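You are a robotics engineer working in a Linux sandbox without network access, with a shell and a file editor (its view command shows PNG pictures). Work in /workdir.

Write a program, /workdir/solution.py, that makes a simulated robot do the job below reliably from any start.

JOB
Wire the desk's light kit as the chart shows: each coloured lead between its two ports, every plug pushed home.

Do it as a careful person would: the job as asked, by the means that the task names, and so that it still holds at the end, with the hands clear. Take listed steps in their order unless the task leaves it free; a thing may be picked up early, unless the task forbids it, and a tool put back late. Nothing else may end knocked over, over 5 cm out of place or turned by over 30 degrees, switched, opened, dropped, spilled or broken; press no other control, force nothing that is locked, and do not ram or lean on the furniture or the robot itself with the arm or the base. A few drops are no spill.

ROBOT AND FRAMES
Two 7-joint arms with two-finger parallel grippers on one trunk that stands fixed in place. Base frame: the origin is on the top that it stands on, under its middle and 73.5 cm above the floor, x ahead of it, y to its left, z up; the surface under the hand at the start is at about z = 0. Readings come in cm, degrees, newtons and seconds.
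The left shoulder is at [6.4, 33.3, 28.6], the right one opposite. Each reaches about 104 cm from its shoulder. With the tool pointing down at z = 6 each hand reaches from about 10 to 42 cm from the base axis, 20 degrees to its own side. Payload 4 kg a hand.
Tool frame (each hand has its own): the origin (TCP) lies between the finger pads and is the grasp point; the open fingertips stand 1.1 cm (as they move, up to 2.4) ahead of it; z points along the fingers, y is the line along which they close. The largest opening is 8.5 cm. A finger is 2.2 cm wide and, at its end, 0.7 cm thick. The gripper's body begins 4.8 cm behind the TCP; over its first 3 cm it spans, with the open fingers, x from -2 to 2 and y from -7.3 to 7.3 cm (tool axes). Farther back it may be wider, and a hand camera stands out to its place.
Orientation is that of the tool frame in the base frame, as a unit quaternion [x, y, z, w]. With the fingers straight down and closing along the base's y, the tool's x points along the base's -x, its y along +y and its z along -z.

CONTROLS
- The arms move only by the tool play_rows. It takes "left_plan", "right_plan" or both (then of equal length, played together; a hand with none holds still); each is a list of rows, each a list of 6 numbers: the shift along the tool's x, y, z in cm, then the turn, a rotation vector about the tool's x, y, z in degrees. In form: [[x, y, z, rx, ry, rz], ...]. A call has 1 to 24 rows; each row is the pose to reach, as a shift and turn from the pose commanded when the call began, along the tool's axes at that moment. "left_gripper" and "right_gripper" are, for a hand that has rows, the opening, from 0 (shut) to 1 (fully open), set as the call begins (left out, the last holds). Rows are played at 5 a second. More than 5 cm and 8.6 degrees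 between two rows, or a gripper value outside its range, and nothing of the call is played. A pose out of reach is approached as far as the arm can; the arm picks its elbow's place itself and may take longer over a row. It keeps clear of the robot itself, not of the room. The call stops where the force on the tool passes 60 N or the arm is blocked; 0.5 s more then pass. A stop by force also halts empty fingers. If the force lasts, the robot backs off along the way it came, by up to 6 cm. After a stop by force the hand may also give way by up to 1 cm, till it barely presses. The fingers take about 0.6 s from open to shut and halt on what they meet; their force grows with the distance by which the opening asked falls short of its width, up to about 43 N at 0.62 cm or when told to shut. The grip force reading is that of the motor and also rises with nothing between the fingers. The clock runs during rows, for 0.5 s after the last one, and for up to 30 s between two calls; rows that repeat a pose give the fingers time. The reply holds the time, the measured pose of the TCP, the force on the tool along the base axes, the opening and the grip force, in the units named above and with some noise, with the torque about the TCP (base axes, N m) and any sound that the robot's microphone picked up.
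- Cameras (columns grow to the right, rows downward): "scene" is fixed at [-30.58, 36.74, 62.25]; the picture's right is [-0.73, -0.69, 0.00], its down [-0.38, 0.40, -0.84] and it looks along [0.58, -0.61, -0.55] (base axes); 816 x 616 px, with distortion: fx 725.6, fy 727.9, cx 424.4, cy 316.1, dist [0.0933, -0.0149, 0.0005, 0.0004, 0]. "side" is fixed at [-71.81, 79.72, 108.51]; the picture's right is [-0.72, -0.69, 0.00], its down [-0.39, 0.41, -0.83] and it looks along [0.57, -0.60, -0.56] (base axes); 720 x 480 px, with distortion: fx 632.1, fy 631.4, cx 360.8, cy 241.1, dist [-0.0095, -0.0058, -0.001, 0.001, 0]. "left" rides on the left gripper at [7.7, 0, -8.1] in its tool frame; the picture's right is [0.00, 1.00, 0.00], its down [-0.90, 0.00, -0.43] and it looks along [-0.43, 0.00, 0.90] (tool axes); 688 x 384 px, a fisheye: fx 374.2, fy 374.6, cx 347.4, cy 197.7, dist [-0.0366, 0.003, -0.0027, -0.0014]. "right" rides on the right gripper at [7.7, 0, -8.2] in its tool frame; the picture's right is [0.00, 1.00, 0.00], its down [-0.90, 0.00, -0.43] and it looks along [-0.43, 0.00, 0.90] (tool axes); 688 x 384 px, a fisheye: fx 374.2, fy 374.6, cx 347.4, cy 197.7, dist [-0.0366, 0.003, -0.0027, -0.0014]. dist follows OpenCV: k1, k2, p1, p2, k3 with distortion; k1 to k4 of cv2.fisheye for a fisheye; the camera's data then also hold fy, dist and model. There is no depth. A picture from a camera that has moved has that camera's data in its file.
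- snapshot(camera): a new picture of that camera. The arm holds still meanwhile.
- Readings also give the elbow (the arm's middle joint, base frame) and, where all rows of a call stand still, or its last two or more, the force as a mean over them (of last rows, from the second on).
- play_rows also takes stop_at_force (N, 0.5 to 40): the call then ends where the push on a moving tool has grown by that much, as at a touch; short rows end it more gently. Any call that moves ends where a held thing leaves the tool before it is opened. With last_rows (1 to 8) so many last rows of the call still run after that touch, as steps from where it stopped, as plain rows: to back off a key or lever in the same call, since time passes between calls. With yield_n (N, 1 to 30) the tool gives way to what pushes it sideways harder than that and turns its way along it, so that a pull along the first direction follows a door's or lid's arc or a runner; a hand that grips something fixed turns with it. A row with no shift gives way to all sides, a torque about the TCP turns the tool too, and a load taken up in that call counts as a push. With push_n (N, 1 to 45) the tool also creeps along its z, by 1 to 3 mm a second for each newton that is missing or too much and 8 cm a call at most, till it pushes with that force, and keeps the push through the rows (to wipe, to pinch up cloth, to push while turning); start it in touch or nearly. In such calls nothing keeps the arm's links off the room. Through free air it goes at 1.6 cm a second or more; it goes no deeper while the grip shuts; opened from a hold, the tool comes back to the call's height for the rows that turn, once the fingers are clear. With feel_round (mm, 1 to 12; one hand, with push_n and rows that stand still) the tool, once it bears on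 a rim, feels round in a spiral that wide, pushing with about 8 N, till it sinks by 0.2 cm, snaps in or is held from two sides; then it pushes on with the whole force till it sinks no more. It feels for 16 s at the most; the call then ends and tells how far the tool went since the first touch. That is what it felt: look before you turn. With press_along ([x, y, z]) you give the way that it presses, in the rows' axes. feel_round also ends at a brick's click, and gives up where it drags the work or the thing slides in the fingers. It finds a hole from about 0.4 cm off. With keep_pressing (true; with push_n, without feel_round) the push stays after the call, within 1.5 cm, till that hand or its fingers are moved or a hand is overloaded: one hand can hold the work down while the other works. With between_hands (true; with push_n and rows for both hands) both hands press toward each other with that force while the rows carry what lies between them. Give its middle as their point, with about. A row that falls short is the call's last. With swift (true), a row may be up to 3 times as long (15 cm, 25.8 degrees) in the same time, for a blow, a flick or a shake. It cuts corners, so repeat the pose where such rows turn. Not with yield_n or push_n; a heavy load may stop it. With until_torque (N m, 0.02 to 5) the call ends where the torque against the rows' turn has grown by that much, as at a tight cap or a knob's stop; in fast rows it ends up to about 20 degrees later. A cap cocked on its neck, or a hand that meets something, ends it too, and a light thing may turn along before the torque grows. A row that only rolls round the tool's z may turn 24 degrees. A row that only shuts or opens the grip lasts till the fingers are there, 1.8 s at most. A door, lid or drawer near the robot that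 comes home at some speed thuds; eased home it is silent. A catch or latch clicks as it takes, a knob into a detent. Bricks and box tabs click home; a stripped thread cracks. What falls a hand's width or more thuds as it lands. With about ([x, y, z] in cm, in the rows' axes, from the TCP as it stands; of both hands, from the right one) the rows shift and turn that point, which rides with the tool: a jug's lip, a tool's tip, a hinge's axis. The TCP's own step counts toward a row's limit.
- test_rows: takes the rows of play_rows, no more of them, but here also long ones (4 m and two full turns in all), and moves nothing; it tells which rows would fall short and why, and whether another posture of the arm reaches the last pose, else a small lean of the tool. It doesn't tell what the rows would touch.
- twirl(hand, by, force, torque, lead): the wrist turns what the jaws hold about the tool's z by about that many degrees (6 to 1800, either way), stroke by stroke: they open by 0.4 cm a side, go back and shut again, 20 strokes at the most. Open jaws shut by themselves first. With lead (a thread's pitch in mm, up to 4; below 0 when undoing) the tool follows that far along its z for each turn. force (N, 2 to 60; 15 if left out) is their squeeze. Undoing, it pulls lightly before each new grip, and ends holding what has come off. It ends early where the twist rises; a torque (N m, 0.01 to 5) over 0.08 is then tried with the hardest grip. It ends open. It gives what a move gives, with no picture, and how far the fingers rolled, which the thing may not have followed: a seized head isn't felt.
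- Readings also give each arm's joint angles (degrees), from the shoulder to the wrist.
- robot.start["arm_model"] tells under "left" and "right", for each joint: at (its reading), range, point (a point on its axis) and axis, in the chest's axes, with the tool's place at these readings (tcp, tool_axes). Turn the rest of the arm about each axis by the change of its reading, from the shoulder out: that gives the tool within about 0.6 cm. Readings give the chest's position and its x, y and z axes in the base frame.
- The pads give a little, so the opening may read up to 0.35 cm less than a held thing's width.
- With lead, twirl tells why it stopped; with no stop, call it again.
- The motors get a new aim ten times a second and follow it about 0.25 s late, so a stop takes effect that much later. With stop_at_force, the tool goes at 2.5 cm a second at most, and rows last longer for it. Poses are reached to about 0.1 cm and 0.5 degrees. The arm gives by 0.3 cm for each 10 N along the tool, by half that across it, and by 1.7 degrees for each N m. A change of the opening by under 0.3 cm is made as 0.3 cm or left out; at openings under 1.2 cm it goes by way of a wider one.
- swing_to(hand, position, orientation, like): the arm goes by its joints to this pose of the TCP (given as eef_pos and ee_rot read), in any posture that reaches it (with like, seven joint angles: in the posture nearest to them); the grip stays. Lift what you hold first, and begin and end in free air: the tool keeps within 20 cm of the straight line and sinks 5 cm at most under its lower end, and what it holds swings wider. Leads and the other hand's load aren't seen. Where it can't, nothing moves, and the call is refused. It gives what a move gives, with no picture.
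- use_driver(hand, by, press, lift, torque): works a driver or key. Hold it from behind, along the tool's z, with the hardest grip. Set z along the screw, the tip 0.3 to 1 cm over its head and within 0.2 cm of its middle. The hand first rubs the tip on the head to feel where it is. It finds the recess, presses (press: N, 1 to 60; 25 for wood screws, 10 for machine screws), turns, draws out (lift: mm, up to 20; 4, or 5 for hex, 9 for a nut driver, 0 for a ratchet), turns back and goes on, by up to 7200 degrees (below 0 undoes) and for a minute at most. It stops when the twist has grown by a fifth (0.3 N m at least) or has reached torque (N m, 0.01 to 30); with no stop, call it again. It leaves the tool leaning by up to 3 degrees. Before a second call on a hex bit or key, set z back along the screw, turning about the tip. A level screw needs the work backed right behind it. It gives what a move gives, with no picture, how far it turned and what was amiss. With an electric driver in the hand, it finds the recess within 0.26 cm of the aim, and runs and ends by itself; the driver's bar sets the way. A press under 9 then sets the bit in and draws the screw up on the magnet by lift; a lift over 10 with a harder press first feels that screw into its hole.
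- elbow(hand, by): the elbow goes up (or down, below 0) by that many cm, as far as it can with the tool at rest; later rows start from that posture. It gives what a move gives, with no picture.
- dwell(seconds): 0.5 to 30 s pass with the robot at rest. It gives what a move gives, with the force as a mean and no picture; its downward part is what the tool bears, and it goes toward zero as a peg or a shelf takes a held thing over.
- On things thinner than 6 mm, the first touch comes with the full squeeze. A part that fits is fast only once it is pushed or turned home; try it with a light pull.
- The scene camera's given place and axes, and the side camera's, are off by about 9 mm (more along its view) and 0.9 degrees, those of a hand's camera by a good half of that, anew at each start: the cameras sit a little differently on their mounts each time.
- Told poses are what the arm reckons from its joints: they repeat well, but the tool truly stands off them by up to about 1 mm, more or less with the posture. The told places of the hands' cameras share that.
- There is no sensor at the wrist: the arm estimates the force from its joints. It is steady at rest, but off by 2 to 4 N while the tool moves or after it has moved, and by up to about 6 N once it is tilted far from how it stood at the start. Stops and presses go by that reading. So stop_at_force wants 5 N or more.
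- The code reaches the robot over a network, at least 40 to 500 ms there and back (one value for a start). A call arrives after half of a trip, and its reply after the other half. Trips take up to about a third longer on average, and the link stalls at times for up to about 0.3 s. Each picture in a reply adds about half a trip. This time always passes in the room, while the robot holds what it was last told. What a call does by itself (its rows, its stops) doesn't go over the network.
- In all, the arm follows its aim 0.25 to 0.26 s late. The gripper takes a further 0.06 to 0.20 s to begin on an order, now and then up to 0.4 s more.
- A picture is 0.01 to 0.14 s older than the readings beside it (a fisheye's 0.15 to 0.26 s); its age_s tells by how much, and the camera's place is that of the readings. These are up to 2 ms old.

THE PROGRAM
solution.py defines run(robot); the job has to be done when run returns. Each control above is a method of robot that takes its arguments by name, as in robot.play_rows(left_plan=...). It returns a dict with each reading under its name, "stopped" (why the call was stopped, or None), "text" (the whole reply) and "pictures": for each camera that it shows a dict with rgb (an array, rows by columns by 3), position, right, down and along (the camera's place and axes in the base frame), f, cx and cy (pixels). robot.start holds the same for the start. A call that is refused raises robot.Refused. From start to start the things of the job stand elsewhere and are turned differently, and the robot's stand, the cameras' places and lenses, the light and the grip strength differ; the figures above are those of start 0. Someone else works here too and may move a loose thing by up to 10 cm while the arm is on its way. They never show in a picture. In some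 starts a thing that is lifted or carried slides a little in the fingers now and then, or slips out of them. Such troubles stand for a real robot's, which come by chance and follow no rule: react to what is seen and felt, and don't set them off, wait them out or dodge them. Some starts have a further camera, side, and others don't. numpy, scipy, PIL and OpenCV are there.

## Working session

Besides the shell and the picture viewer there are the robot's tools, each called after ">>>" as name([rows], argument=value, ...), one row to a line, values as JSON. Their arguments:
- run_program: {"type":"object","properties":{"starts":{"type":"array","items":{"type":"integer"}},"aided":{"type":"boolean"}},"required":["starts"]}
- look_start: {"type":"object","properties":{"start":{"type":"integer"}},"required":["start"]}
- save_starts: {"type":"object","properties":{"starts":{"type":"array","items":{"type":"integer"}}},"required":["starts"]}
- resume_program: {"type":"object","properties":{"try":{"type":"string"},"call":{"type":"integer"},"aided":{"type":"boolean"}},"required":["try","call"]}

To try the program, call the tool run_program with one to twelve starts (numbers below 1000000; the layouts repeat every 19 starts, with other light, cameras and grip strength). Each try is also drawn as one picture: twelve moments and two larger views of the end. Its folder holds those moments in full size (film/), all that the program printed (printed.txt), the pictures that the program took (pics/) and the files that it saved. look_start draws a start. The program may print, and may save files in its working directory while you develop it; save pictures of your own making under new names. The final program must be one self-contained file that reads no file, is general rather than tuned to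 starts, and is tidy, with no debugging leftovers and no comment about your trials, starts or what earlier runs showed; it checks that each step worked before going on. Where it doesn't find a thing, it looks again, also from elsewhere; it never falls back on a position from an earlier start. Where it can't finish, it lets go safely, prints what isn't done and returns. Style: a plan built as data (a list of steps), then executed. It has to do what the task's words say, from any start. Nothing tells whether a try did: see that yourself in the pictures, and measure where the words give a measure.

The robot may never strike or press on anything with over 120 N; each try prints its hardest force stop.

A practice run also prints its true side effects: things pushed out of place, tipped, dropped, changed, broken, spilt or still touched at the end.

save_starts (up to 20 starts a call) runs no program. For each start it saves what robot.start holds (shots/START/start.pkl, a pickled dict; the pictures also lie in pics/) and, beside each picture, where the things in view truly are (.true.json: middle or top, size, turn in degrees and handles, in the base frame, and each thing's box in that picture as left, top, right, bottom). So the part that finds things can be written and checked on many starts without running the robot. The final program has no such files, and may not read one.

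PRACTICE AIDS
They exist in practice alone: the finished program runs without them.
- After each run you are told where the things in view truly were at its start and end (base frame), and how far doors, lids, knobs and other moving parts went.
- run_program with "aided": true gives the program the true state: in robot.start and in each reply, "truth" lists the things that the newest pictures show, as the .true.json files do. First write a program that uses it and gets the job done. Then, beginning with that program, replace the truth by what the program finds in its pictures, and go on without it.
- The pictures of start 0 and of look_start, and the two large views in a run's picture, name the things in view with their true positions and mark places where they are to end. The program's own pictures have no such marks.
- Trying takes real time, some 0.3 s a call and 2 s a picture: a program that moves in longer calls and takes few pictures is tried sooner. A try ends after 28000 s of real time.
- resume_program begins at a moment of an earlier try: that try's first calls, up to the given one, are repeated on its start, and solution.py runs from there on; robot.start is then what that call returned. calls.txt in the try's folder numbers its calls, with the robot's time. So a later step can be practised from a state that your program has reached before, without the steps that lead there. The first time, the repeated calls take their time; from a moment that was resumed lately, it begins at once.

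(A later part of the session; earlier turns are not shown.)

```bash
cd /workdir && cat src/g_plan.py
```

```text
# ---------------------------------------------------------------- choosing what to do next

WIRING = {"black": ("PAD", "POWER USB"), "red": ("POWER 12 V", "DIMMER IN"),
          "yellow": ("DIMMER A", "SPOT"), "blue": ("DIMMER B", "STRIP")}
HOVER = 9.0  # how far back from a grasp the hand stops to look
CARRY_HEIGHT = 6.3
CHECK_GAP = 3.6  # how far short of home a held plug is looked at


@dataclass
class Carry:
    """One thing picked up and set down: a plug taken to a port or, without a port, a lead laid elsewhere."""
    plug: Plug
    grasp: tuple
    opening: float
    goal: tuple
    cost: float
    port: str = None
    roll: float = 0.0
    cord_point: np.ndarray = None
    lift: float = 0.0
    hand: Hand = None
    posture: np.ndarray = None

    def path(self, board):
        """The tool's poses from over the grasp to the goal."""
        (p, R), (goal, facing) = self.grasp, self.goal
        back = board.axes[:, 0] * (CHECK_GAP if self.port else 0)
        free = p - board.axes[:, 0] * (1.5 if self.plug.port else 0)
        lifted = free + UP * self.lift
        over = (goal - back + UP * (CARRY_HEIGHT - PORT_HEIGHT if self.port else self.lift), facing)
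        halfway = (lifted + over[0]) / 2, R @ Rot.from_rotvec(Rot.from_matrix(R.T @ facing).as_rotvec() / 2).as_matrix()
        return [(p - HOVER * R[:, 2], R), (p, R), (free, R), (lifted, R), halfway, over, (goal, facing)]


def carried(pose, source, target):
    """The pose that a tool takes when it moves the frame source onto the frame target."""
    change = target[1] @ source[1].T
    return target[0] + change @ (pose[0] - source[0]), change @ pose[1]


def with_radius(points, radius):
    return np.c_[points, np.broadcast_to(radius, len(points))]


def plug_balls(plug):
    wide = plug.colour == "black"
    return with_radius(plug.world(np.outer([-1.9, -0.7, 0, 0.7, 1.9], [1, 0, 0])),
                       [0.4, *[0.88 if wide else 0.75] * 3, 0.6 if wide else 0.35])


def furniture(board):
    """Balls along the edges that fingers coming from above could meet: the board, its neighbours, the robot's feet."""
    edges = [[(-0.5, -26.5, 1.8), (-0.5, 32, 1.8)], [(0, -25, 4), (0, 30.5, 4)], [(0, -25, 5.9), (0, 30.5, 5.9)],
             [(1.2, -25, 7), (1.2, 30.5, 7)], [(4, -25, 7), (4, 30.5, 7)],
             [(4, 34, 3.4), (-6.5, 34, 3.4), (-6.5, 42, 3.4)], [(-20, 44, 4), (4, 44, 4)],
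             [(-19, -38, 2), (4, -38, 2)], [(-17, -38, 7.5), (4, -38, 7.5)]]
    points = [board.world(resample(np.array(edge, float), 0.6)) for edge in edges]
    circle = np.array([[np.cos(a), np.sin(a), 0] for a in np.linspace(0, 2 * np.pi, 48)])
    points += [circle * 5 + [x, y, z] for x, y, _ in FEET for z in (1, 5, 9)]
    return with_radius(np.vstack(points), 0.3)


FEET = np.array([[0, 0, 0], [6, 33, 0], [6, -33, 0]])


def on_mat(board, points):
    """Which points lie on the free part of the desk."""
    x, y, _ = np.moveaxis(board.local(points), -1, 0)
    feet = np.linalg.norm(points[..., None, :2] - FEET[:, :2], axis=-1).min(-1)
    return (x < -1.2) & (y > -35) & (y < 33) & (feet > 6.5) & (points[..., 0] > 4)


def clearance(p, R, opening, balls, over_plug=False):
    """For a batch of grasps, the room between the balls and the fingers with the space that they close on."""
    near = balls[np.linalg.norm(balls[:, None, :2] - p[None, :, :2], axis=2).min(1) < 13]
    q = (near[None, :, :3] - p[:, None]) @ R
    q[..., 1] = abs(q[..., 1])
    boxes = finger_boxes(opening)
    boxes[0, 0, 1] = 0
    room = np.full(q.shape[:2], 3.0)
    for low, high in boxes:
        room = np.minimum(room, np.linalg.norm(np.maximum(0, np.maximum(low - q, q - high)), axis=2) - near[:, 3])
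    if over_plug:
        covering = (near[:, 2] > 1.5) & (near[:, 3] != 0.3) & (abs(q[..., 0]) < 3.0) & (q[..., 1] < 0.9)
        room[covering] = np.minimum(room[covering], 0)
    return room.min(1, initial=3.0)


def grasp_pose(point, yaw, lean, roll, opening, bite, floor):
    """Tool pose for a pinch at a point: bite deep in the fingers, or as deep as the floor under their tips allows."""
    R, tip = tool_down(yaw, lean, roll), fingertip(opening)
    droop = 1.1 * abs(R[2, 0]) + (opening / 2 + 0.7) * abs(R[2, 1])
    bite = min(bite, (point[2] - floor - droop) / -R[2, 2])
    return point - (tip - bite) * R[:, 2], R, bite


def crowding(room):
    return np.where(room < 0.08, 100, 0) + 6 * np.maximum(0, 0.6 - room) ** 2 + 0.2 * np.maximum(0, 1.5 - room)


def loop_of(board, ports):
    """Where a lead will run once it is plugged into both ports."""
    a, b = (PORTS[name][0] for name in ports)
    radius = abs(a - b) / 2
    leg = SEATED + TIP + max(0.0, CORD_LENGTH + 0.5 - np.pi * radius) / 2 + 0.5
    bow = [(-leg - radius * np.sin(t), (a + b) / 2 + (a - b) / 2 * np.cos(t), 3.3) for t in np.linspace(0, np.pi, 12)]
    return board.world(resample(np.array([(0, a, 3.7), *bow, (0, b, 3.7)]), 0.5))


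def depth_in(points, loop):
    """How far points lie inside a loop, seen from above; below 0 outside it."""
    outline = loop[:, :2].astype(np.float32)
    return np.array([cv2.pointPolygonTest(outline, (float(x), float(y)), True) for x, y, _ in points])


class Planner:
    """Chooses the next carry from the leads as they lie."""

    def __init__(self, hands, hand, wiring, leads, under, tries):
        self.hands, self.hand, self.board = hands, hand, hand.board
        self.wiring, self.leads, self.under, self.tries = wiring, leads, under, tries
        self.fixed = furniture(self.board)
        self.loops = {colour: loop_of(self.board, ports) for colour, ports in wiring.items()}
        self.loose = [plug for lead in leads.values() for plug in lead.plugs if not plug.home]
        self.chance = np.random.default_rng(sum(tries.values()))

    def partner(self, plug):
        return next(other for other in self.leads[plug.colour].plugs if other is not plug)

    def cord_from(self, plug):
        lead = self.leads[plug.colour]
        return lead.cord if lead.plugs[0] is plug else np.vstack([plug.world([-TIP, 0, 0]), lead.cord[-2::-1]])

    def port_for(self, plug):
        left, right = self.wiring[plug.colour]
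        other = self.partner(plug)
        if plug.port or other.port:
            return plug.port or (left if other.port == right else right)
        return left if self.board.local(plug.centre)[1] > self.board.local(other.centre)[1] else right

    def others(self, colour):
        """Balls for everything but the lead of this colour."""
        leads = [lead for lead in self.leads.values() if lead.colour != colour and lead.plugs]
        return np.vstack([self.fixed] + [plug_balls(plug) for lead in leads for plug in lead.plugs]
                         + [with_radius(resample(lead.cord, 0.4), 0.24) for lead in leads])

    def insertions(self, plug, port, balls, gaps=(0.3, 0.45, 0.7)):
        """Ways to take the plug to the port that have room and seem in reach, the best first."""
        found = []
        for gap in gaps:
            opening = 2 * (half_body(plug.colour)[1] + gap)
            choices = [(facing, lean, back + max(0.0, 0.042 * lean - 0.1)) for facing in (-1, 1)
                       for lean in (0, 7, -7, 14, -14, 20, -20) for back in (0.3, 0.75) if back < 0.5 or lean < 10]
            poses = [grasp_pose(plug.world([-back, 0, 0]), plug.yaw + 180 * (facing < 0), -facing * lean, 0, opening, 0.6, 0.1)
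                     for facing, lean, back in choices]
            p, R, _ = map(np.array, zip(*poses))
            costs = crowding(clearance(p, R, opening, balls, True)) + 5 * (0.7 - gap) ** 2 - 0.3 \
                + [(lean / 14) ** 2 * 0.7 + back + 0.5 * (facing > 0) for facing, lean, back in choices]
            for hand in self.hands:
                home = seated_plug(hand.board, plug.colour, port)
                for k in np.flatnonzero((costs < 50) & hand.chain.in_reach(p, R)):
                    for roll in (0,) if plug.colour == "black" else (0, 10, -10, 18, -18):
                        goal = carried((p[k], R[k]), (plug.centre, plug.axes), (home.centre, home.axes @ turn(roll=roll)))
                        if hand.chain.in_reach(*goal) and hand.chain.in_reach(goal[0] - [CHECK_GAP, 0, -2.6], goal[1]):
                            cost = costs[k] + abs(roll) * 0.06 + 0.5 * (hand is not self.hand)
                            found.append(Carry(plug, (p[k], R[k]), opening, goal, cost, port, roll,
                                               lift=CARRY_HEIGHT - plug.centre[2], hand=hand))
        return sorted(found, key=lambda carry: carry.cost)

    def with_postures(self, carries):
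        """Those of the carries for which their arm has a posture, the best first."""
        found = []
        for hand in self.hands:
            mine, kinds = [], set()
            for carry in carries:
                kind = tuple(np.round(np.r_[carry.grasp[1][:, :2].ravel() * 20, carry.goal[1][:, :2].ravel() * 20,
                                            carry.goal[0] / 3]))
                if carry.hand is hand and kind not in kinds and len(mine) < 28:
                    mine.append(carry)
                    kinds.add(kind)
            if mine:
                postures, strains = hand.chain.postures([x.path(hand.board) for x in mine], hand.obstacles, hand.joints)
                found += [replace(carry, posture=q, cost=carry.cost + 0.1 * strain)
                          for carry, q, strain in zip(mine, postures, strains) if strain < 100]
        return sorted(found, key=lambda carry: carry.cost)

    def own_balls(self, plug, beyond):
        """The plug's partner, and its cord from some centimetres on."""
        return np.vstack([plug_balls(self.partner(plug)), with_radius(self.cord_from(plug)[beyond:], 0.24)])

    def covering(self, plug):
        """What the lead will span once this plug is home: its whole loop, or one leg of it."""
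        if self.partner(plug).port:
            return self.loops[plug.colour]
        y = PORTS[self.port_for(plug)][0]
        return self.board.world([(0, y - 0.4, 3), (-9, y - 0.4, 3), (-9, y + 0.4, 3), (0, y + 0.4, 3)])

    def trapped(self, colour, area):
        """For the loose plugs of other colours, how surely each would come to lie under the area."""
        return [(float(np.clip(1 + (depth_in([plug.centre], area)[0] + 1.8) / 2, 0, 1)), plug)
                for plug in self.loose if plug.colour != colour and not plug.port]

    def trailing_plug(self, plug):
        """Where the partner of this plug is likely to lie once this one is home."""
        y = PORTS[self.port_for(plug)][0]
        offset = self.board.local(self.partner(plug).centre)[1] - y
        pulled = np.clip((abs(offset) - 6) / 14, 0, 1)
        centre = self.board.world([-10.5 - 3 * pulled, y + np.sign(offset) * (10 + 6.5 * pulled), half_body(plug.colour)[2]])
        return Plug(plug.colour, centre, turn(self.board.yaw + np.sign(offset) * (57 + 35 * pulled)))

    def harm(self, plug):
        """How much trouble it makes for the rest of the job to plug this one in now."""
        colour, loop = plug.colour, self.loops[plug.colour]
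        waiting = {other.colour for other in self.loose} - {colour}
        harm = 8 * sum(risk for risk, _ in self.trapped(colour, self.covering(plug)))
        harm += 2 * sum(risk for risk, _ in self.trapped(colour, loop))
        harm += 1.5 * sum(depth_in(self.leads[other].cord, loop).max() > 0 for other in waiting)
        harm += 4 * len(self.under[colour] & waiting)
        if not self.partner(plug).port:
            port = next(name for name in self.wiring[colour] if name != self.port_for(plug))
            ways = self.insertions(self.trailing_plug(plug), port, self.others(colour), gaps=(0.45,))
            harm += 2 + (min(0.5 * ways[0].cost, 2.5) if ways else 3)
        return harm

    def choose(self):
        """The carries that would serve best now, the best first."""
        ranked = []
        for plug in self.loose:
            port = self.port_for(plug)
            balls = np.vstack([self.others(plug.colour), self.own_balls(plug, 4)])
            ways = self.insertions(plug, port, balls) if plug.quality > 0.7 else []
            if self.tries[port, "plug"] > 2 + 2 * self.tries[port, "shift"]:
                ways = []
            harm = self.harm(plug) + 1.5 * self.tries[port, "plug"] + 1.5 * self.tries[port, "shift"] * (not ways)
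            ranked.append([harm + (ways[0].cost if ways else 6), harm, plug, ways, False])
            log('  rank', plug.colour, port, plug.centre, round(plug.yaw), round(plug.quality, 2), 'harm', round(harm, 1), 'way', round(ways[0].cost, 1) if ways else None)
        while ranked:
            ranked.sort(key=lambda entry: entry[0])
            _, harm, plug, ways, checked = ranked[0]
            if ways and not checked:
                ways = self.with_postures(ways)
                ranked[0] = [harm + (ways[0].cost if ways else 6), harm, plug, ways, True]
                continue
            if not ways:
                ways = self.shifts(plug)
            else:
                for risk, other in self.trapped(plug.colour, self.covering(plug)):
                    if risk > 0.7 and self.tries[self.port_for(other), "shift"] < 2:
                        ways = self.shifts(other, self.loops[plug.colour]) or ways
            if ways:
                return ways
            ranked.pop(0)
        return []

    def other_lies(self, plug):
        """Shapes that the lead could keep, as lines from its far boot to the plug's middle, with their headings."""
        line = np.vstack([self.cord_from(plug)[::-1], plug.centre])
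        strides = np.diff(line[:, :2], axis=0)
        length, heading = np.linalg.norm(strides, axis=1), np.unwrap(np.arctan2(strides[:, 1], strides[:, 0]))
        count, along = 400, np.minimum(np.arange(len(length)) / (len(length) - 3), 1)
        held = bool(self.partner(plug).port)
        bends = self.chance.normal(0, [0, 0.55, 0.45] if held else [0.3, 0.15, 0.1], (count, 3))
        headings = heading + bends @ np.array([along * 0 + 1, np.sin(along * np.pi / 2), np.sin(along * np.pi)])
        start = line[0, :2] + (0 if held else self.chance.normal(0, 3, (count, 1, 1)) * unit(line[-1, :2] - line[0, :2]))
        lines = np.tile(line, (count, 1, 1))
        lines[:, :, :2] = start + np.cumsum(np.stack([np.cos(headings), np.sin(headings)], 2) * length[:, None], 1)[
            :, np.r_[0, :len(length)]] * (np.arange(len(line)) > 0)[:, None]

        def stress(h):
            return ((h[..., 5:-1] - h[..., :-6]) ** 2).sum(-1) / 25

        fit = (stress(headings) < max(stress(heading) * 1.05, 0.2)) & on_mat(self.board, lines[:, 4:]).all(1)
        return lines[fit], (headings - heading)[fit]

    def shifts(self, plug, avoid=None):
        """Ways to lay the plug where it can be picked up, by its body or by its cord, the best first."""
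        colour, port, balls = plug.colour, self.port_for(plug), self.others(plug.colour)
        leads = balls[len(self.fixed):]
        lines, turns = self.other_lies(plug)
        if not len(lines):
            return []
        laid = [replace(plug, centre=line[-1], axes=turn(plug.yaw + np.degrees(change[-1])))
                for line, change in zip(lines, turns)]
        poses = [grasp_pose(x.world([-0.3, 0, 0]), x.yaw + 180, 0, 0, 2.8, 0.6, 0.1) for x in laid]
        room = clearance(*map(np.array, list(zip(*poses))[:2]), 2.8, balls, True)
        moved = np.linalg.norm(lines[:, -1] - plug.centre, axis=1)
        crossing = (np.linalg.norm(lines[:, :, None, :2] - leads[:, :2], axis=3).min(2, initial=9) < 0.9).sum(1)
        costs = 2.5 * np.maximum(0, 1.8 - room) + 0.12 * moved + 3 * np.maximum(0, 2.5 - moved) + 0.25 * np.minimum(crossing, 8)
        for other in {x.colour for x in self.loose} - {colour}:
            weight = 5 if self.loops[other] is avoid else 0.4
            costs += weight * np.clip(1 + (depth_in(lines[:, -1], self.loops[other]) + 2.5) / 2, 0, 1)
        targets = []
        for k in np.argsort(costs)[:40]:
            ways = self.insertions(laid[k], port, balls, gaps=(0.45,))
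            targets.append((costs[k] + (0.5 * ways[0].cost if ways else 6), k))
        now = np.vstack([self.cord_from(plug)[::-1], plug.centre])
        overhead = leads[leads[:, 2] > 2]
        low = len(overhead) and np.linalg.norm(now[-12:, None, :2] - overhead[:, :2], axis=2).min() < 1.5
        found = []
        for cost, i, pose, opening in self.handholds(plug, now, balls)[:30]:
            for target_cost, k in sorted(targets)[:4]:
                change = turn(np.degrees(turns[k, min(i, len(now) - 2)]))
                goal = carried(pose, (now[i], np.eye(3)), (lines[k, i] + 0.15 * UP, change))
                room = clearance(goal[0][None], goal[1][None], opening, balls)[0]
                found += [Carry(plug, pose, opening, goal, cost + target_cost + 4 * max(0, 0.4 - room) + 0.5 * (hand is not self.hand),
                                cord_point=None if i == len(now) - 1 else now[i], lift=0.8 if low else 2.5, hand=hand)
                          for hand in self.hands if hand.chain.in_reach(*pose) and hand.chain.in_reach(*goal)
                          and clearance(goal[0][None], goal[1][None], opening, self.fixed)[0] > 0.1]
        return self.with_postures(sorted(found, key=lambda carry: carry.cost))

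    def handholds(self, plug, line, balls):
        """Places on the line of the lead where fingers have room: cost, index on the line, tool pose, opening."""
        found = []
        for i in [len(line) - 1] * bool(plug.quality > 0.7) + list(range(len(line) - 3, 5, -1)):
            body = i == len(line) - 1
            heading = plug.axes[:, 0] if body else line[i + 1] - line[i - 1]
            yaw, opening = np.degrees(np.arctan2(heading[1], heading[0])), 2 * half_body(plug.colour)[1] + 0.8 if body else 1.7
            choices = [(flip, lean, roll) for flip in (180, 0) for lean in ((0, 12, -12, 24, -24) if body else (0, 10, -10))
                       for roll in ((0, 12, -12) if body else (0,))]
            p, R, bite = map(np.array, zip(*[grasp_pose(line[i], yaw + flip, lean, roll, opening, 0.6 if body else 1.5,
                                                        0.1 if body else 0.0) for flip, lean, roll in choices]))
            costs = crowding(clearance(p, R, opening, balls) - 0.1) + 0.3 * (len(line) - 1 - i) + 100 * (bite < -0.05) \
                + [0.06 * abs(lean) + 0.15 * abs(roll) + 0.4 * (np.cos(np.radians(yaw + flip)) > 0.5) + 0.3 * (not flip)
                   for flip, lean, roll in choices] + self.chance.random() * self.tries[self.port_for(plug), "shift"]
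            reach = np.any([hand.chain.in_reach(p, R) for hand in self.hands], 0)
            found += [(costs[k], i, (p[k], R[k]), opening) for k in np.flatnonzero((costs < 50) & reach)]
        return sorted(found, key=lambda entry: entry[0])
```

```bash
cd /workdir && cat src/h_job.py src/y_dev.py
```

```text
# ---------------------------------------------------------------- the steps

# Views of the ports: the camera's yaw and lean, how far it is before them, and the end of the row that it favours.
PORT_VIEWS = [(90, 0, 10, 0), (50, 8, 13, 0), (0, 12, 15, 1), (0, 12, 15, -1), (-50, 8, 13, 0), (-90, 0, 10, 0)]
CAMERA_PLACE, CAMERA_AXES = [7.7, 0, -8.15], np.array([[0, 1, 0], [-0.9, 0, -0.43], [-0.43, 0, 0.9]]).T
MOST_CARRIES = 45


class Setback(Exception):
    """A step did not come off."""


def require(condition, trouble):
    if not condition:
        raise Setback(trouble)


def camera_at(p, R):
    """The tool pose that puts the hand's camera at p."""
    return p - R @ CAMERA_PLACE, R


class Job:
    """The steps of the job, and what is known between them. A step may return further steps to be done next."""

    def __init__(self, robot):
        self.left, self.right = self.hands = [Hand(robot, side) for side in ("left", "right")]
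        for hand, other in (self.hands, self.hands[::-1]):
            hand.obstacles = np.vstack([MAST_BALLS, other.rest_balls])
        self.hand, self.port_views, self.calibrated = self.left, [], []
        self.leads, self.under, self.clicked, self.tries = {}, {}, set(), Counter()
        self.carry = self.held = None

    def missing(self):
        """The ports whose plugs were not seen to be home at the last look."""
        home = {plug.port for lead in self.leads.values() for plug in lead.plugs if plug.home}
        return [(colour, port) for colour, ports in WIRING.items() for port in ports if port not in home]

    def park(self):
        require(self.hand.travel(*self.hand.rest, self.hand.rest_joints), "the arm did not get to its resting place")

    def use(self, hand):
        """Hands the desk over to this arm."""
        if hand is not self.hand:
            self.park()
            self.hand = hand

    def seek_board(self):
        """Looks for the row of ports, from one place after another."""
        for x, y in [(17, -16), (14, 2), (20, -30), (11, -14), (24, -12)]:
            if self.hand.travel(*camera_at([x, y, 20], tool_down(0, 12))) and (board := find_board(self.hand.look())):
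                self.left.board = self.right.board = board
                return
        raise Setback("the kit's board was not found")

    def view_ports(self):
        """Takes pictures of the empty ports from several sides, where this arm gets a good view with ease."""
        hand, board = self.hand, self.hand.board
        hand.grip(2)
        for yaw, lean, back, end in PORT_VIEWS:
            R, places = tool_down(yaw * hand.outward, lean), board.world([(-back, y, 20) for y in range(-27, 40, 3)])
            rays = np.array([board.port(name) for name in PORTS]) - places[:, None]
            across, down, ahead = np.moveaxis(rays @ R @ CAMERA_AXES, 2, 0)
            shown = ((abs(across) < 1.1 * ahead) & (abs(down) < 0.48 * ahead) & (np.linalg.norm(rays, axis=2) < 32)).sum(1)
            poses = [camera_at(place, R) for place in places]
            postures, strains = hand.chain.postures([[pose] for pose in poses], hand.obstacles, hand.joints)
            k = np.argmax(shown - 0.08 * strains + 0.15 * end * hand.outward * places[:, 1])
            if strains[k] < 100 and shown[k] and hand.travel(*poses[k], postures[k]):
                self.port_views.append((hand.look(), self.hands.index(hand)))
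        hand.grip(8.5)

    def calibrate(self):
        """Works out where the ports are, and how each hand's camera sits on its mount."""
        require(self.port_views, "the ports were not seen")
        for hand, fit in zip(self.hands, adjust(*zip(*self.port_views), self.hand.board)):
            if fit:
                hand.mount, hand.board = fit
                self.calibrated.append(hand)
        require(self.calibrated, "the pictures of the ports do not agree")

    def plugged(self, views, colour):
        """The plugs of this colour that are seen in their ports."""
        board, found = self.hand.board, []
        for port in WIRING[colour]:
            home = seated_plug(board, colour, port)
            plug = fit_plug(views, board, home, [0.5, 0.05, 0, 0, 0, 1])
            short = (home.centre - plug.centre) @ board.axes[:, 0]
            log('   port', port, round(plug.quality, 2), round(short, 2), port in self.clicked)
            if plug.quality > (0.45 if port in self.clicked else 0.75) and short < 1:
                found.append(replace(plug, home=short < (0.25 if port in self.clicked else 0.1)))
            else:
                self.clicked.discard(port)
        return found

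    def survey(self):
        """Looks down on the desk till all the leads are made out, or there is no further place to look from."""
        if self.hand not in self.calibrated:
            self.use(self.calibrated[0])
        hand, board, views = self.hand, self.hand.board, []
        for stations in ([(-1, 15, 36), (-1, -13, 36)], [(-6, 28, 32), (-6, 1, 32), (-6, -26, 32)]):
            places = board.world(stations)
            places[:, 1] = np.clip(places[:, 1], hand.base[1] - 58, hand.base[1] + 58)
            for place in places[::1 if hand.aim[0][1] > places[:, 1].mean() else -1]:
                if hand.travel(*camera_at(place, tool_down(180, -5))):
                    views.append(hand.look())
            require(views, "the arm did not get over the desk")
            self.leads = {colour: find_lead(views, board, colour, self.plugged(views, colour)) for colour in WIRING}
            if all(lead.plugs and all(x.home or x.quality > 0.7 for x in lead.plugs) for lead in self.leads.values()):
                break
        found = {colour: lead for colour, lead in self.leads.items() if lead.plugs}
        self.under = {colour: {other for other in found if other != colour and lies_under(views, lead, found[other])}
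                      for colour, lead in found.items()}
        log('  under', self.under)

    def decide(self):
        """Lists the steps of the next carry; none once the job is done."""
        if not self.missing() or sum(self.tries.values()) >= MOST_CARRIES:
            return []
        planner = Planner(self.calibrated, self.hand, WIRING, self.leads, self.under, self.tries)
        ways = planner.choose()
        if not ways:
            self.tries["look"] += 1
            other = self.calibrated[self.calibrated.index(self.hand) - 1]
            return [(self.use, other), (self.survey,), (self.decide,)] if self.tries["look"] < 4 else []
        first = ways[0]
        self.tries[planner.port_for(first.plug), "plug" if first.port else "shift"] += 1
        log('CARRY', first.plug.colour, first.port, first.hand.side, first.plug.centre, round(first.plug.yaw), 'grasp', first.grasp[0], first.grasp[1][:, 2], 'FWD' if first.grasp[1][:, 0] @ first.plug.axes[:, 0] < 0 else 'REV', 'goal', first.goal[0], first.cord_point, round(first.cost, 1), round(first.opening, 1), first.roll, first.posture.round())
        middle = [(self.bring,), (self.push_home,)] if first.port else [(self.bring,), (self.set_down,)]
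        return [(self.use, first.hand), (self.approach, [way for way in ways if way.hand is first.hand][:4]),
                (self.take_aim,), (self.pinch,), *middle, (self.let_go,), (self.survey,), (self.decide,)]

    def approach(self, ways):
        """Goes over the plug, for the first of these ways that the arm can follow to its end."""
        for self.carry in ways:
            hover, *rest = self.carry.path(self.hand.board)
            if self.hand.travel(*hover, self.carry.posture) and self.hand.can_follow(*rest):
                return
        raise Setback("the arm can't follow the way")

    def take_aim(self):
        """Checks from close by that the lead still lies there, and corrects the grasp."""
        hand, carry = self.hand, self.carry
        view, old = hand.look(), carry.plug
        if carry.cord_point is None:
            plug = fit_plug([view], hand.board, old, [0.4, 0.4, 0, 0, 0, 8])
            log('    aim', plug.centre - old.centre, round(plug.yaw - old.yaw, 1), round(plug.quality, 2))
            require(plug.quality > 0.65 and np.linalg.norm(plug.centre - old.centre) < 0.9, "the plug is not where it was")
            carry.plug, carry.grasp = plug, carried(carry.grasp, (old.centre, old.axes), (plug.centre, plug.axes))
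        else:
            p, R = carry.grasp
            offset = cord_offset(view, hand.board, old.colour, carry.cord_point, R[:, 1])
            log('    aim cord', offset)
            require(offset is not None, "the cord is not where it was")
            carry.grasp = p + offset * R[:, 1], R

    def pinch(self):
        hand, carry = self.hand, self.carry
        p, R = carry.grasp
        hand.move((p - 6 * R[:, 2], R), grip=carry.opening, settle=3)
        hand.move((p, R), step=0.4, stop_at_force=7)
        require(np.linalg.norm(hand.pose[0] - p) < 0.25, "the fingers came down on something")
        hand.grip(0)
        self.held = Plug(carry.plug.colour, (carry.plug.centre - hand.pose[0]) @ R * [1, 0, 1], R.T @ carry.plug.axes)
        require(self.has_hold(), "the fingers did not close on what they were meant to")

    def has_hold(self):
        if self.carry.cord_point is not None:
            return 0.12 < self.hand.width < 0.8
        return abs(self.hand.width - 2 * half_body(self.held.colour)[1]) < 0.22

    def bring(self):
        """Lifts what is held and takes it over its goal, giving up if the cord is caught on something."""
        arrived = self.hand.move(*self.carry.path(self.hand.board)[2:-1], step=0.5, stop_at_force=12)
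        require(self.has_hold(), "it slipped out of the fingers")
        require(arrived, "the lead is caught")

    def set_down(self):
        self.hand.move(self.carry.goal, step=0.4, stop_at_force=7)
        self.held = None

    def line_up(self):
        """Looks how the plug sits in the fingers. Gives the tool pose at which it is home."""
        hand, (p, R) = self.hand, self.hand.pose
        believed = replace(self.held, centre=p + R @ self.held.centre, axes=R @ self.held.axes)
        plug = fit_plug([hand.look()], hand.board, believed, [0.3, 0, 0.15, 0, 5, 0])
        log('    held', (plug.centre - believed.centre) @ believed.axes, Rot.from_matrix(believed.axes.T @ plug.axes).as_rotvec(degrees=True), round(plug.quality, 2), 'believed', believed.centre)
        require(plug.quality > 0.4, "the plug is not seen in the fingers")
        home = seated_plug(hand.board, plug.colour, self.carry.port)
        return carried((p, R), (plug.centre, plug.axes), (home.centre, home.axes @ turn(roll=self.carry.roll)))

    def push_home(self):
        """Sets the plug to the port, feels for the hole if it bears on the rim, and pushes till it clicks."""
        hand, inward = self.hand, self.hand.board.axes[:, 0]
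        for _ in range(3):
            lookout = hand.aim
            goal, R = self.line_up()

            def short():
                return (goal - hand.pose[0]) @ inward

            hand.clicked = False
            hand.move((goal - 1.6 * inward, R), step=0.5, stop_at_force=12)
            hand.move((goal + 1.2 * inward, R), step=0.25, stop_at_force=12)
            log('    touch', round(short(), 2), hand.pose[0] - goal)
            if short() > 0.75 and not hand.clicked and self.has_hold():
                hand.play([hand.aim] * 5, push_n=25, feel_round=4, press_along=(inward @ R).tolist())
                log('    felt', round(short(), 2), hand.pose[0] - goal)
            if short() < 0.8 and not hand.clicked and self.has_hold():
                hand.move((hand.pose[0] + (short() + 2.2) * inward, R), step=0.25, stop_at_force=30)
                log('    pushed', round(short(), 2), hand.pose[0] - goal, hand.clicked)
            hand.move((hand.pose[0], R), settle=0)
            require(self.has_hold(), "it slipped out of the fingers")
            if hand.clicked:
                self.clicked.add(self.carry.port)
            if hand.clicked or short() < 0.1:
                self.held = None
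                return
            require(hand.move((hand.pose[0] - 1.5 * inward, R), lookout, step=0.4, stop_at_force=30), "the plug is stuck")
        raise Setback("the plug did not go in")

    def put_back(self):
        """After a setback, lays what the fingers still hold where it came from."""
        hand = self.hand
        if self.held is not None and hand.width > 0.12:
            (p, R), (back, facing) = hand.aim, self.carry.grasp
            if self.carry.plug.port:
                back = back - hand.board.axes[:, 0] * 5 - UP * (PORT_HEIGHT - half_body(self.held.colour)[2])
            if np.linalg.norm(p - back) > 0.5:
                high = max(p[2], back[2] + 2)
                p = p - hand.board.axes[:, 0] * np.clip(hand.board.local(p)[0] + 4, 0, 2) * bool(self.carry.port)
                hand.move((p, R), (np.r_[back[:2], high], facing), (back, facing), step=0.5, stop_at_force=12)
        self.held = None

    def let_go(self):
        """Opens the fingers no more than is needed and takes them up out of the leads."""
        hand = self.hand
        if hand.width < 1.9:
            hand.grip(max(hand.width + 1.0, self.carry.opening if self.carry else 0))
        p, R = hand.aim
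        if p[2] < 10:
            hand.move((p - 2 * R[:, 2], R), (np.r_[(p - 2 * R[:, 2])[:2], 12], R), step=1.5, settle=0)
        hand.move((np.r_[hand.aim[0][:2], max(hand.aim[0][2], 16)], R), grip=8.5, settle=0)


def run(robot):
    job = Job(robot)
    opening = [(job.use, job.right), (job.seek_board,), (job.view_ports,), (job.use, job.left), (job.view_ports,),
               (job.calibrate,), (job.survey,), (job.decide,)]
    recovery = [(job.put_back,), (job.let_go,), (job.survey,), (job.decide,)]
    plan, setbacks = list(opening), 0
    while plan:
        step, *arguments = plan.pop(0)
        log(' step', step.__name__, job.hand.side, round(job.hand.reply['clock']))
        try:
            plan = (step(*arguments) or []) + plan
        except (Setback, robot.Refused) as setback:
            print(f"{step.__name__}: {setback}")
            log('SETBACK', step.__name__, setback)
            setbacks += 1
            plan = list(recovery if setbacks < 30 else recovery[:2] if setbacks == 30 else [])
            if not job.calibrated:
                plan = list(opening) if setbacks < 3 else []
    job.hand.travel(*job.hand.rest, job.hand.rest_joints)
    for colour, port in job.missing():
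        print(f"Not done: the {colour} plug is not home in {port}.")
    if not job.missing():
        print("All four leads are wired as the chart shows, with every plug home.")


import pickle, time, os, traceback
LOG = open("log.txt", "w")
SHOTS = []
np.set_printoptions(suppress=True, precision=2, linewidth=220)
def log(*a): print(*a, file=LOG, flush=True)
def dump(hand, reply):
    import inspect
    tag = inspect.stack()[2].function
    pic = dict(reply["pictures"][hand.side]); pic["rgb"] = cv2.imencode(".png", pic["rgb"])[1]
    T = reply.get("truth"); T = T["things"] if isinstance(T, dict) else T
    s = dict(tag=tag, side=hand.side, pic=pic, pose=hand.pose, width=hand.width, truth=T, q=hand.joints, mount=hand.mount,
             board=hand.board and (hand.board.x, hand.board.y, hand.board.yaw))
    with open("shots.stream", "ab") as f: pickle.dump(s, f)
    SHOTS.append(0)
    log("    SHOT", len(SHOTS) - 1, tag, [(t["name"][:3], t["centre"], round((t["yaw"] + 270) % 360 - 180), t["tilt"]) for t in T or [] if "plug" in t["name"]] if tag not in ("view_ports", "seek_board") else "")
_run = run
def run(robot):
    try: _run(robot)
    except BaseException:
        log(traceback.format_exc()); raise
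```

```bash
cd /workdir && cat src/c_view.py src/e_board.py
```

```text
# ---------------------------------------------------------------- pictures

def fingertip(width):
    """How far the fingertips stand ahead of the TCP at this opening."""
    return np.sqrt(5.75 ** 2 - (width / 2 - 0.57) ** 2) - 3.32


def finger_boxes(width):
    """Low and high corners of boxes round the finger on the tool's +y side, from its pad to the gripper's body."""
    side, tip = width / 2, fingertip(width)
    return np.array([[[-1.1, side, tip - 3.8], [1.1, side + 0.8, tip]],
                     [[-0.8, side + 0.7, tip - 4.6], [0.8, side + 1.5, tip - 0.9]],
                     [[-1.95, side + 0.1, -7.5], [1.95, side + 1.4, tip - 3.85]],
                     [[-1.35, side + 0.1, -7.5], [1.35, side + 3.2, tip - 4.5]],
                     [[-1.35, 1.0, -7.5], [1.35, side * 0.6 + 4.6, tip - 5.6]],
                     [[-2.0, 1.0, -12.0], [2.0, 7.3, -4.8]]])


def corners(low, high):
    return np.array([[x, y, z] for x in (low[0], high[0]) for y in (low[1], high[1]) for z in (low[2], high[2])])


def fill(image, pixels, value):
    """Paints the convex hull of the pixel positions."""
    hull = cv2.convexHull(np.clip(np.round(pixels * 16), -1e5, 1e5).astype(np.int32))
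    cv2.fillConvexPoly(image, hull, value, shift=4)


class View:
    """A hand camera's picture, with the tool pose that it was taken from and the camera's mount error."""

    def __init__(self, picture, tool, width, mount):
        self.picture, self.tool, self.width = picture, tool, width
        self.rgb = picture["rgb"].astype(np.float32)
        told = np.array([picture["right"], picture["down"], picture["along"]], float).T
        self.told = np.array(picture["position"], float), Rot.from_matrix(told).as_matrix()
        self.focal = np.array([picture["f"], picture["fy"]])
        self.middle = np.array([picture["cx"], picture["cy"]])
        self.remount(mount)

    def remount(self, mount):
        p, R = self.told
        self.p, self.R = p + R @ mount[:3], R @ Rot.from_rotvec(mount[3:], degrees=True).as_matrix()

    def stretch(self, angle):
        return np.polyval([*self.picture["dist"][::-1], 1.0], angle * angle)

    def pixels(self, points):
        q = (np.asarray(points, float) - self.p) @ self.R
        r = np.maximum(np.hypot(q[..., 0], q[..., 1]), 1e-9)
        angle = np.minimum(np.arctan2(r, q[..., 2]), 1.3)
        return self.middle + self.focal * q[..., :2] * (angle * self.stretch(angle) / r)[..., None]

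    def at(self, image, points, outside=0.0):
        """Values of an image of this picture's size at a 2-d array of points in the room."""
        return cv2.remap(image, self.pixels(points).astype(np.float32), None, cv2.INTER_LINEAR,
                         borderMode=cv2.BORDER_CONSTANT, borderValue=(outside,) * 3)

    @cached_property
    def open_sight(self):
        """1 where the gripper does not hide the room."""
        image = np.ones(self.rgb.shape[:2], np.float32)
        for low, high in finger_boxes(self.width):
            for mirror in ([1, 1, 1], [1, -1, 1]):
                points = corners(np.maximum(low, [-9, 0, -7]), high) * mirror
                fill(image, self.pixels(self.tool[0] + points @ self.tool[1].T), 0.0)
        return cv2.erode(image, np.ones((3, 3)))

    @cached_property
    def shades(self):
        """For each pixel, how much it looks like each kind of plastic, judged against the green mat."""
        rgb = cv2.GaussianBlur(self.rgb, (0, 0), 0.6)
        r, g, b = rgb.transpose(2, 0, 1)
        mat = (g > 1.06 * r) & (g > 1.02 * b) & (g < 1.45 * np.minimum(r, b)) & (g > 60)
        r, g, b = (rgb / (np.median(rgb[mat], 0) if mat.any() else 160)).astype(np.float32).transpose(2, 0, 1)
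        found = {"red": (r - g) / (r + g + 0.16) / 0.3,
                 "yellow": np.minimum((g - b) / (g + b + 0.16) / 0.2, (r - b) / (r + b + 0.16) / 0.26),
                 "blue": np.minimum((b - r) / (b + r + 0.16) / 0.28, (b - g) / (b + g + 0.16) / 0.2)}
        found = {name: np.clip(image * 1.7 - 0.7, 0, 1) for name, image in found.items()}
        found["yellow"] *= 1 - found["red"]
        found["coloured"] = np.maximum.reduce(list(found.values()))
        plain = 1 - cv2.dilate(found["coloured"], np.ones((3, 3)))
        around = cv2.morphologyEx(cv2.GaussianBlur(np.minimum(g, 1.1), (0, 0), 2), cv2.MORPH_CLOSE, np.ones((41, 41)))
        found["dark"] = np.clip((0.82 - np.maximum.reduce([r, g, b]) / (around + 0.01)) / 0.3, 0, 1) * plain
        grey = cv2.GaussianBlur(((r + b) / 2 - g) / (g + 0.03), (0, 0), 0.8)
        found["black"] = np.clip(grey / 0.07 - 0.15, 0, 1) * plain
        return found


def grid(origin, row_axis, rows, column_axis, columns):
    """Points of a plane: origin + rows along one axis + columns along another."""
    return origin + np.multiply.outer(rows, row_axis)[:, None] + np.multiply.outer(columns, column_axis)[None]


def peak(score):
    """Row, column (between cells) and height of the highest point of a score map."""
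    i, j = np.unravel_index(np.argmax(score), score.shape)
    if not (0 < i < score.shape[0] - 1 and 0 < j < score.shape[1] - 1):
        return float(i), float(j), -1.0

    def vertex(a, b, c):
        return 0.5 * (a - c) / min(a - 2 * b + c, -1e-9)

    return i + vertex(*score[i - 1:i + 2, j]), j + vertex(*score[i, j - 1:j + 2]), float(score[i, j])


# ---------------------------------------------------------------- the kit's board

# Each port's place along the board (to the left of DIMMER A) and how it looks.
PORTS = {"PAD": (27.0, "slot"), "POWER USB": (18.25, "framed slot"), "POWER 12 V": (12.25, "ring"),
         "DIMMER IN": (4.5, "hole"), "DIMMER A": (0.0, "hole"), "DIMMER B": (-4.5, "hole"),
         "SPOT": (-11.0, "hole"), "STRIP": (-17.15, "hole")}
PORT_HEIGHT = 3.7


@dataclass
class Board:
    """The board's frame: the origin on the table under DIMMER A, x into the ports, y to the left."""
    x: float
    y: float
    yaw: float

    @cached_property
    def axes(self):
        return turn(self.yaw)

    def world(self, points):
        return np.asarray(points, float) @ self.axes.T + [self.x, self.y, 0]

    def local(self, points):
        return (np.asarray(points, float) - [self.x, self.y, 0]) @ self.axes

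    def port(self, name):
        return self.world([0, PORTS[name][0], PORT_HEIGHT])


@cache
def port_template(look, cell, blur):
    half = 1.05 if "slot" in look else 0.7
    z, y = np.meshgrid(*[np.arange(-round(h / cell), round(h / cell) + 1) * cell for h in (0.62, half)],
                       indexing="ij")
    outside = np.maximum(abs(y) - 0.66, abs(z) - 0.3) if "slot" in look else np.hypot(y, z) - 0.34
    shade = np.exp(-((outside - 0.06) / 0.06) ** 2) if look in ("ring", "framed slot") \
        else np.clip(outside / cell + 0.5, 0, 1)
    return cv2.GaussianBlur(shade.astype(np.float32), (0, 0), blur / cell)


def port_scores(view, look, centre, along, reach, cell):
    """How well a port of this look matches at each cell within reach (up, along) of a point on the port faces."""
    template = port_template(look, cell, round(0.0022 * np.linalg.norm(centre - view.p) + 0.01, 2))
    rows, columns = [np.arange(-n, n + 1) * cell for n in np.array(template.shape) // 2 + np.round(np.divide(reach, cell))]
    patch = view.at(view.rgb.mean(2), grid(centre, UP, rows, along, columns))
    return np.nan_to_num(cv2.matchTemplate(patch, template, cv2.TM_CCOEFF_NORMED), posinf=0, neginf=0)


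def find_board(view):
    """The board's rough frame, from the row of ports that matches best anywhere in front of the robot."""
    cell, best = 0.08, (0.45, None)
    for x in np.arange(view.p[0] + 6, view.p[0] + 26, 0.5):
        centre = np.array([x, view.p[1], PORT_HEIGHT])
        scores = {look: cv2.dilate(port_scores(view, look, centre, [0, 1, 0], (1.8, 56), cell), np.ones((7, 9)))
                  for look in {look for _, look in PORTS.values()}}
        total = np.mean([np.roll(scores[look], -round(y / cell), 1) for y, look in PORTS.values()], 0)
        i, j = np.unravel_index(np.argmax(total), total.shape)
        if total[i, j] > best[0]:
            best = total[i, j], centre + cell * np.array([0, j - total.shape[1] // 2, i - total.shape[0] // 2])
    log('find_board', best)
    return None if best[1] is None else Board(best[1][0], best[1][1], 0.0)


def sight_ports(view, board, reach):
    """The ports that are seen within reach of where they should be: places on the board, and pixels."""
    cell, places, pixels = 0.04, [], []
    for name, (y, look) in PORTS.items():
        scores = port_scores(view, look, board.port(name), board.axes[:, 1], (reach, reach), cell)
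        i, j, score = peak(scores)
        seen = board.world(np.array([0, y, PORT_HEIGHT]) + cell * np.array([0, j - len(scores) // 2, i - len(scores) // 2]))
        if score > 0.7 and view.at(view.open_sight, seen[None, None]) > 0.99:
            places.append([0, y, PORT_HEIGHT])
            pixels.append(view.pixels(seen))
    return np.reshape(places, (-1, 3)), np.reshape(pixels, (-1, 2))


def adjust(views, owners, board):
    """Fits the ports in the views, which were taken by hand 0 or 1 as owners tells.

    Unknown are the board's frame, each camera's mount error, and how far each arm stands off its told poses, on the
    whole and at each view. Gives for each hand the mount error and the board's frame, or None if it fits badly.
    """
    likely = np.r_[10, 10, 5, np.tile([0.45] * 6 + [0.06] * 2, 2), [0.03] * 3 * len(views)]

    def fitted(x, k):
        own = x[3 + 8 * k:11 + 8 * k]
        return own[:6], Board(board.x + x[0] + own[6], board.y + x[1] + own[7], board.yaw + x[2])

    def misses(x):
        for view, k, shift, (places, pixels) in zip(views, owners, x[19:].reshape(-1, 3), sightings):
            mount, frame = fitted(x, k)
            view.remount(mount)
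            yield view.pixels(frame.world(places) + shift) - pixels

    def softened(x):
        miss = np.vstack(list(misses(x))).ravel() / 0.5
        return np.r_[miss / (1 + (miss / 2) ** 2) ** 0.25, x / likely]

    x = np.zeros(len(likely))
    for reach in (2.0, 1.0, 0.4):
        sightings = []
        for view, k in zip(views, owners):
            view.remount(fitted(x, k)[0])
            sightings.append(sight_ports(view, fitted(x, k)[1], reach))
        x = least_squares(softened, x, x_scale=likely, ftol=1e-4).x
    off = [np.linalg.norm(miss, axis=1) for miss in misses(x)]
    good = [[(miss < 1.2).sum() for miss, owner in zip(off, owners) if owner == k] for k in (0, 1)]
    log('adjust', good, [len(o) for o in off], np.median(np.concatenate(off)), *[(fitted(x, k)[0], np.array([*vars(fitted(x, k)[1]).values()])) for k in (0, 1)], abs(x[19:]).max())
    return [fitted(x, k) if sum(good[k]) >= 12 and np.count_nonzero(good[k]) >= 3 else None for k in (0, 1)]
```

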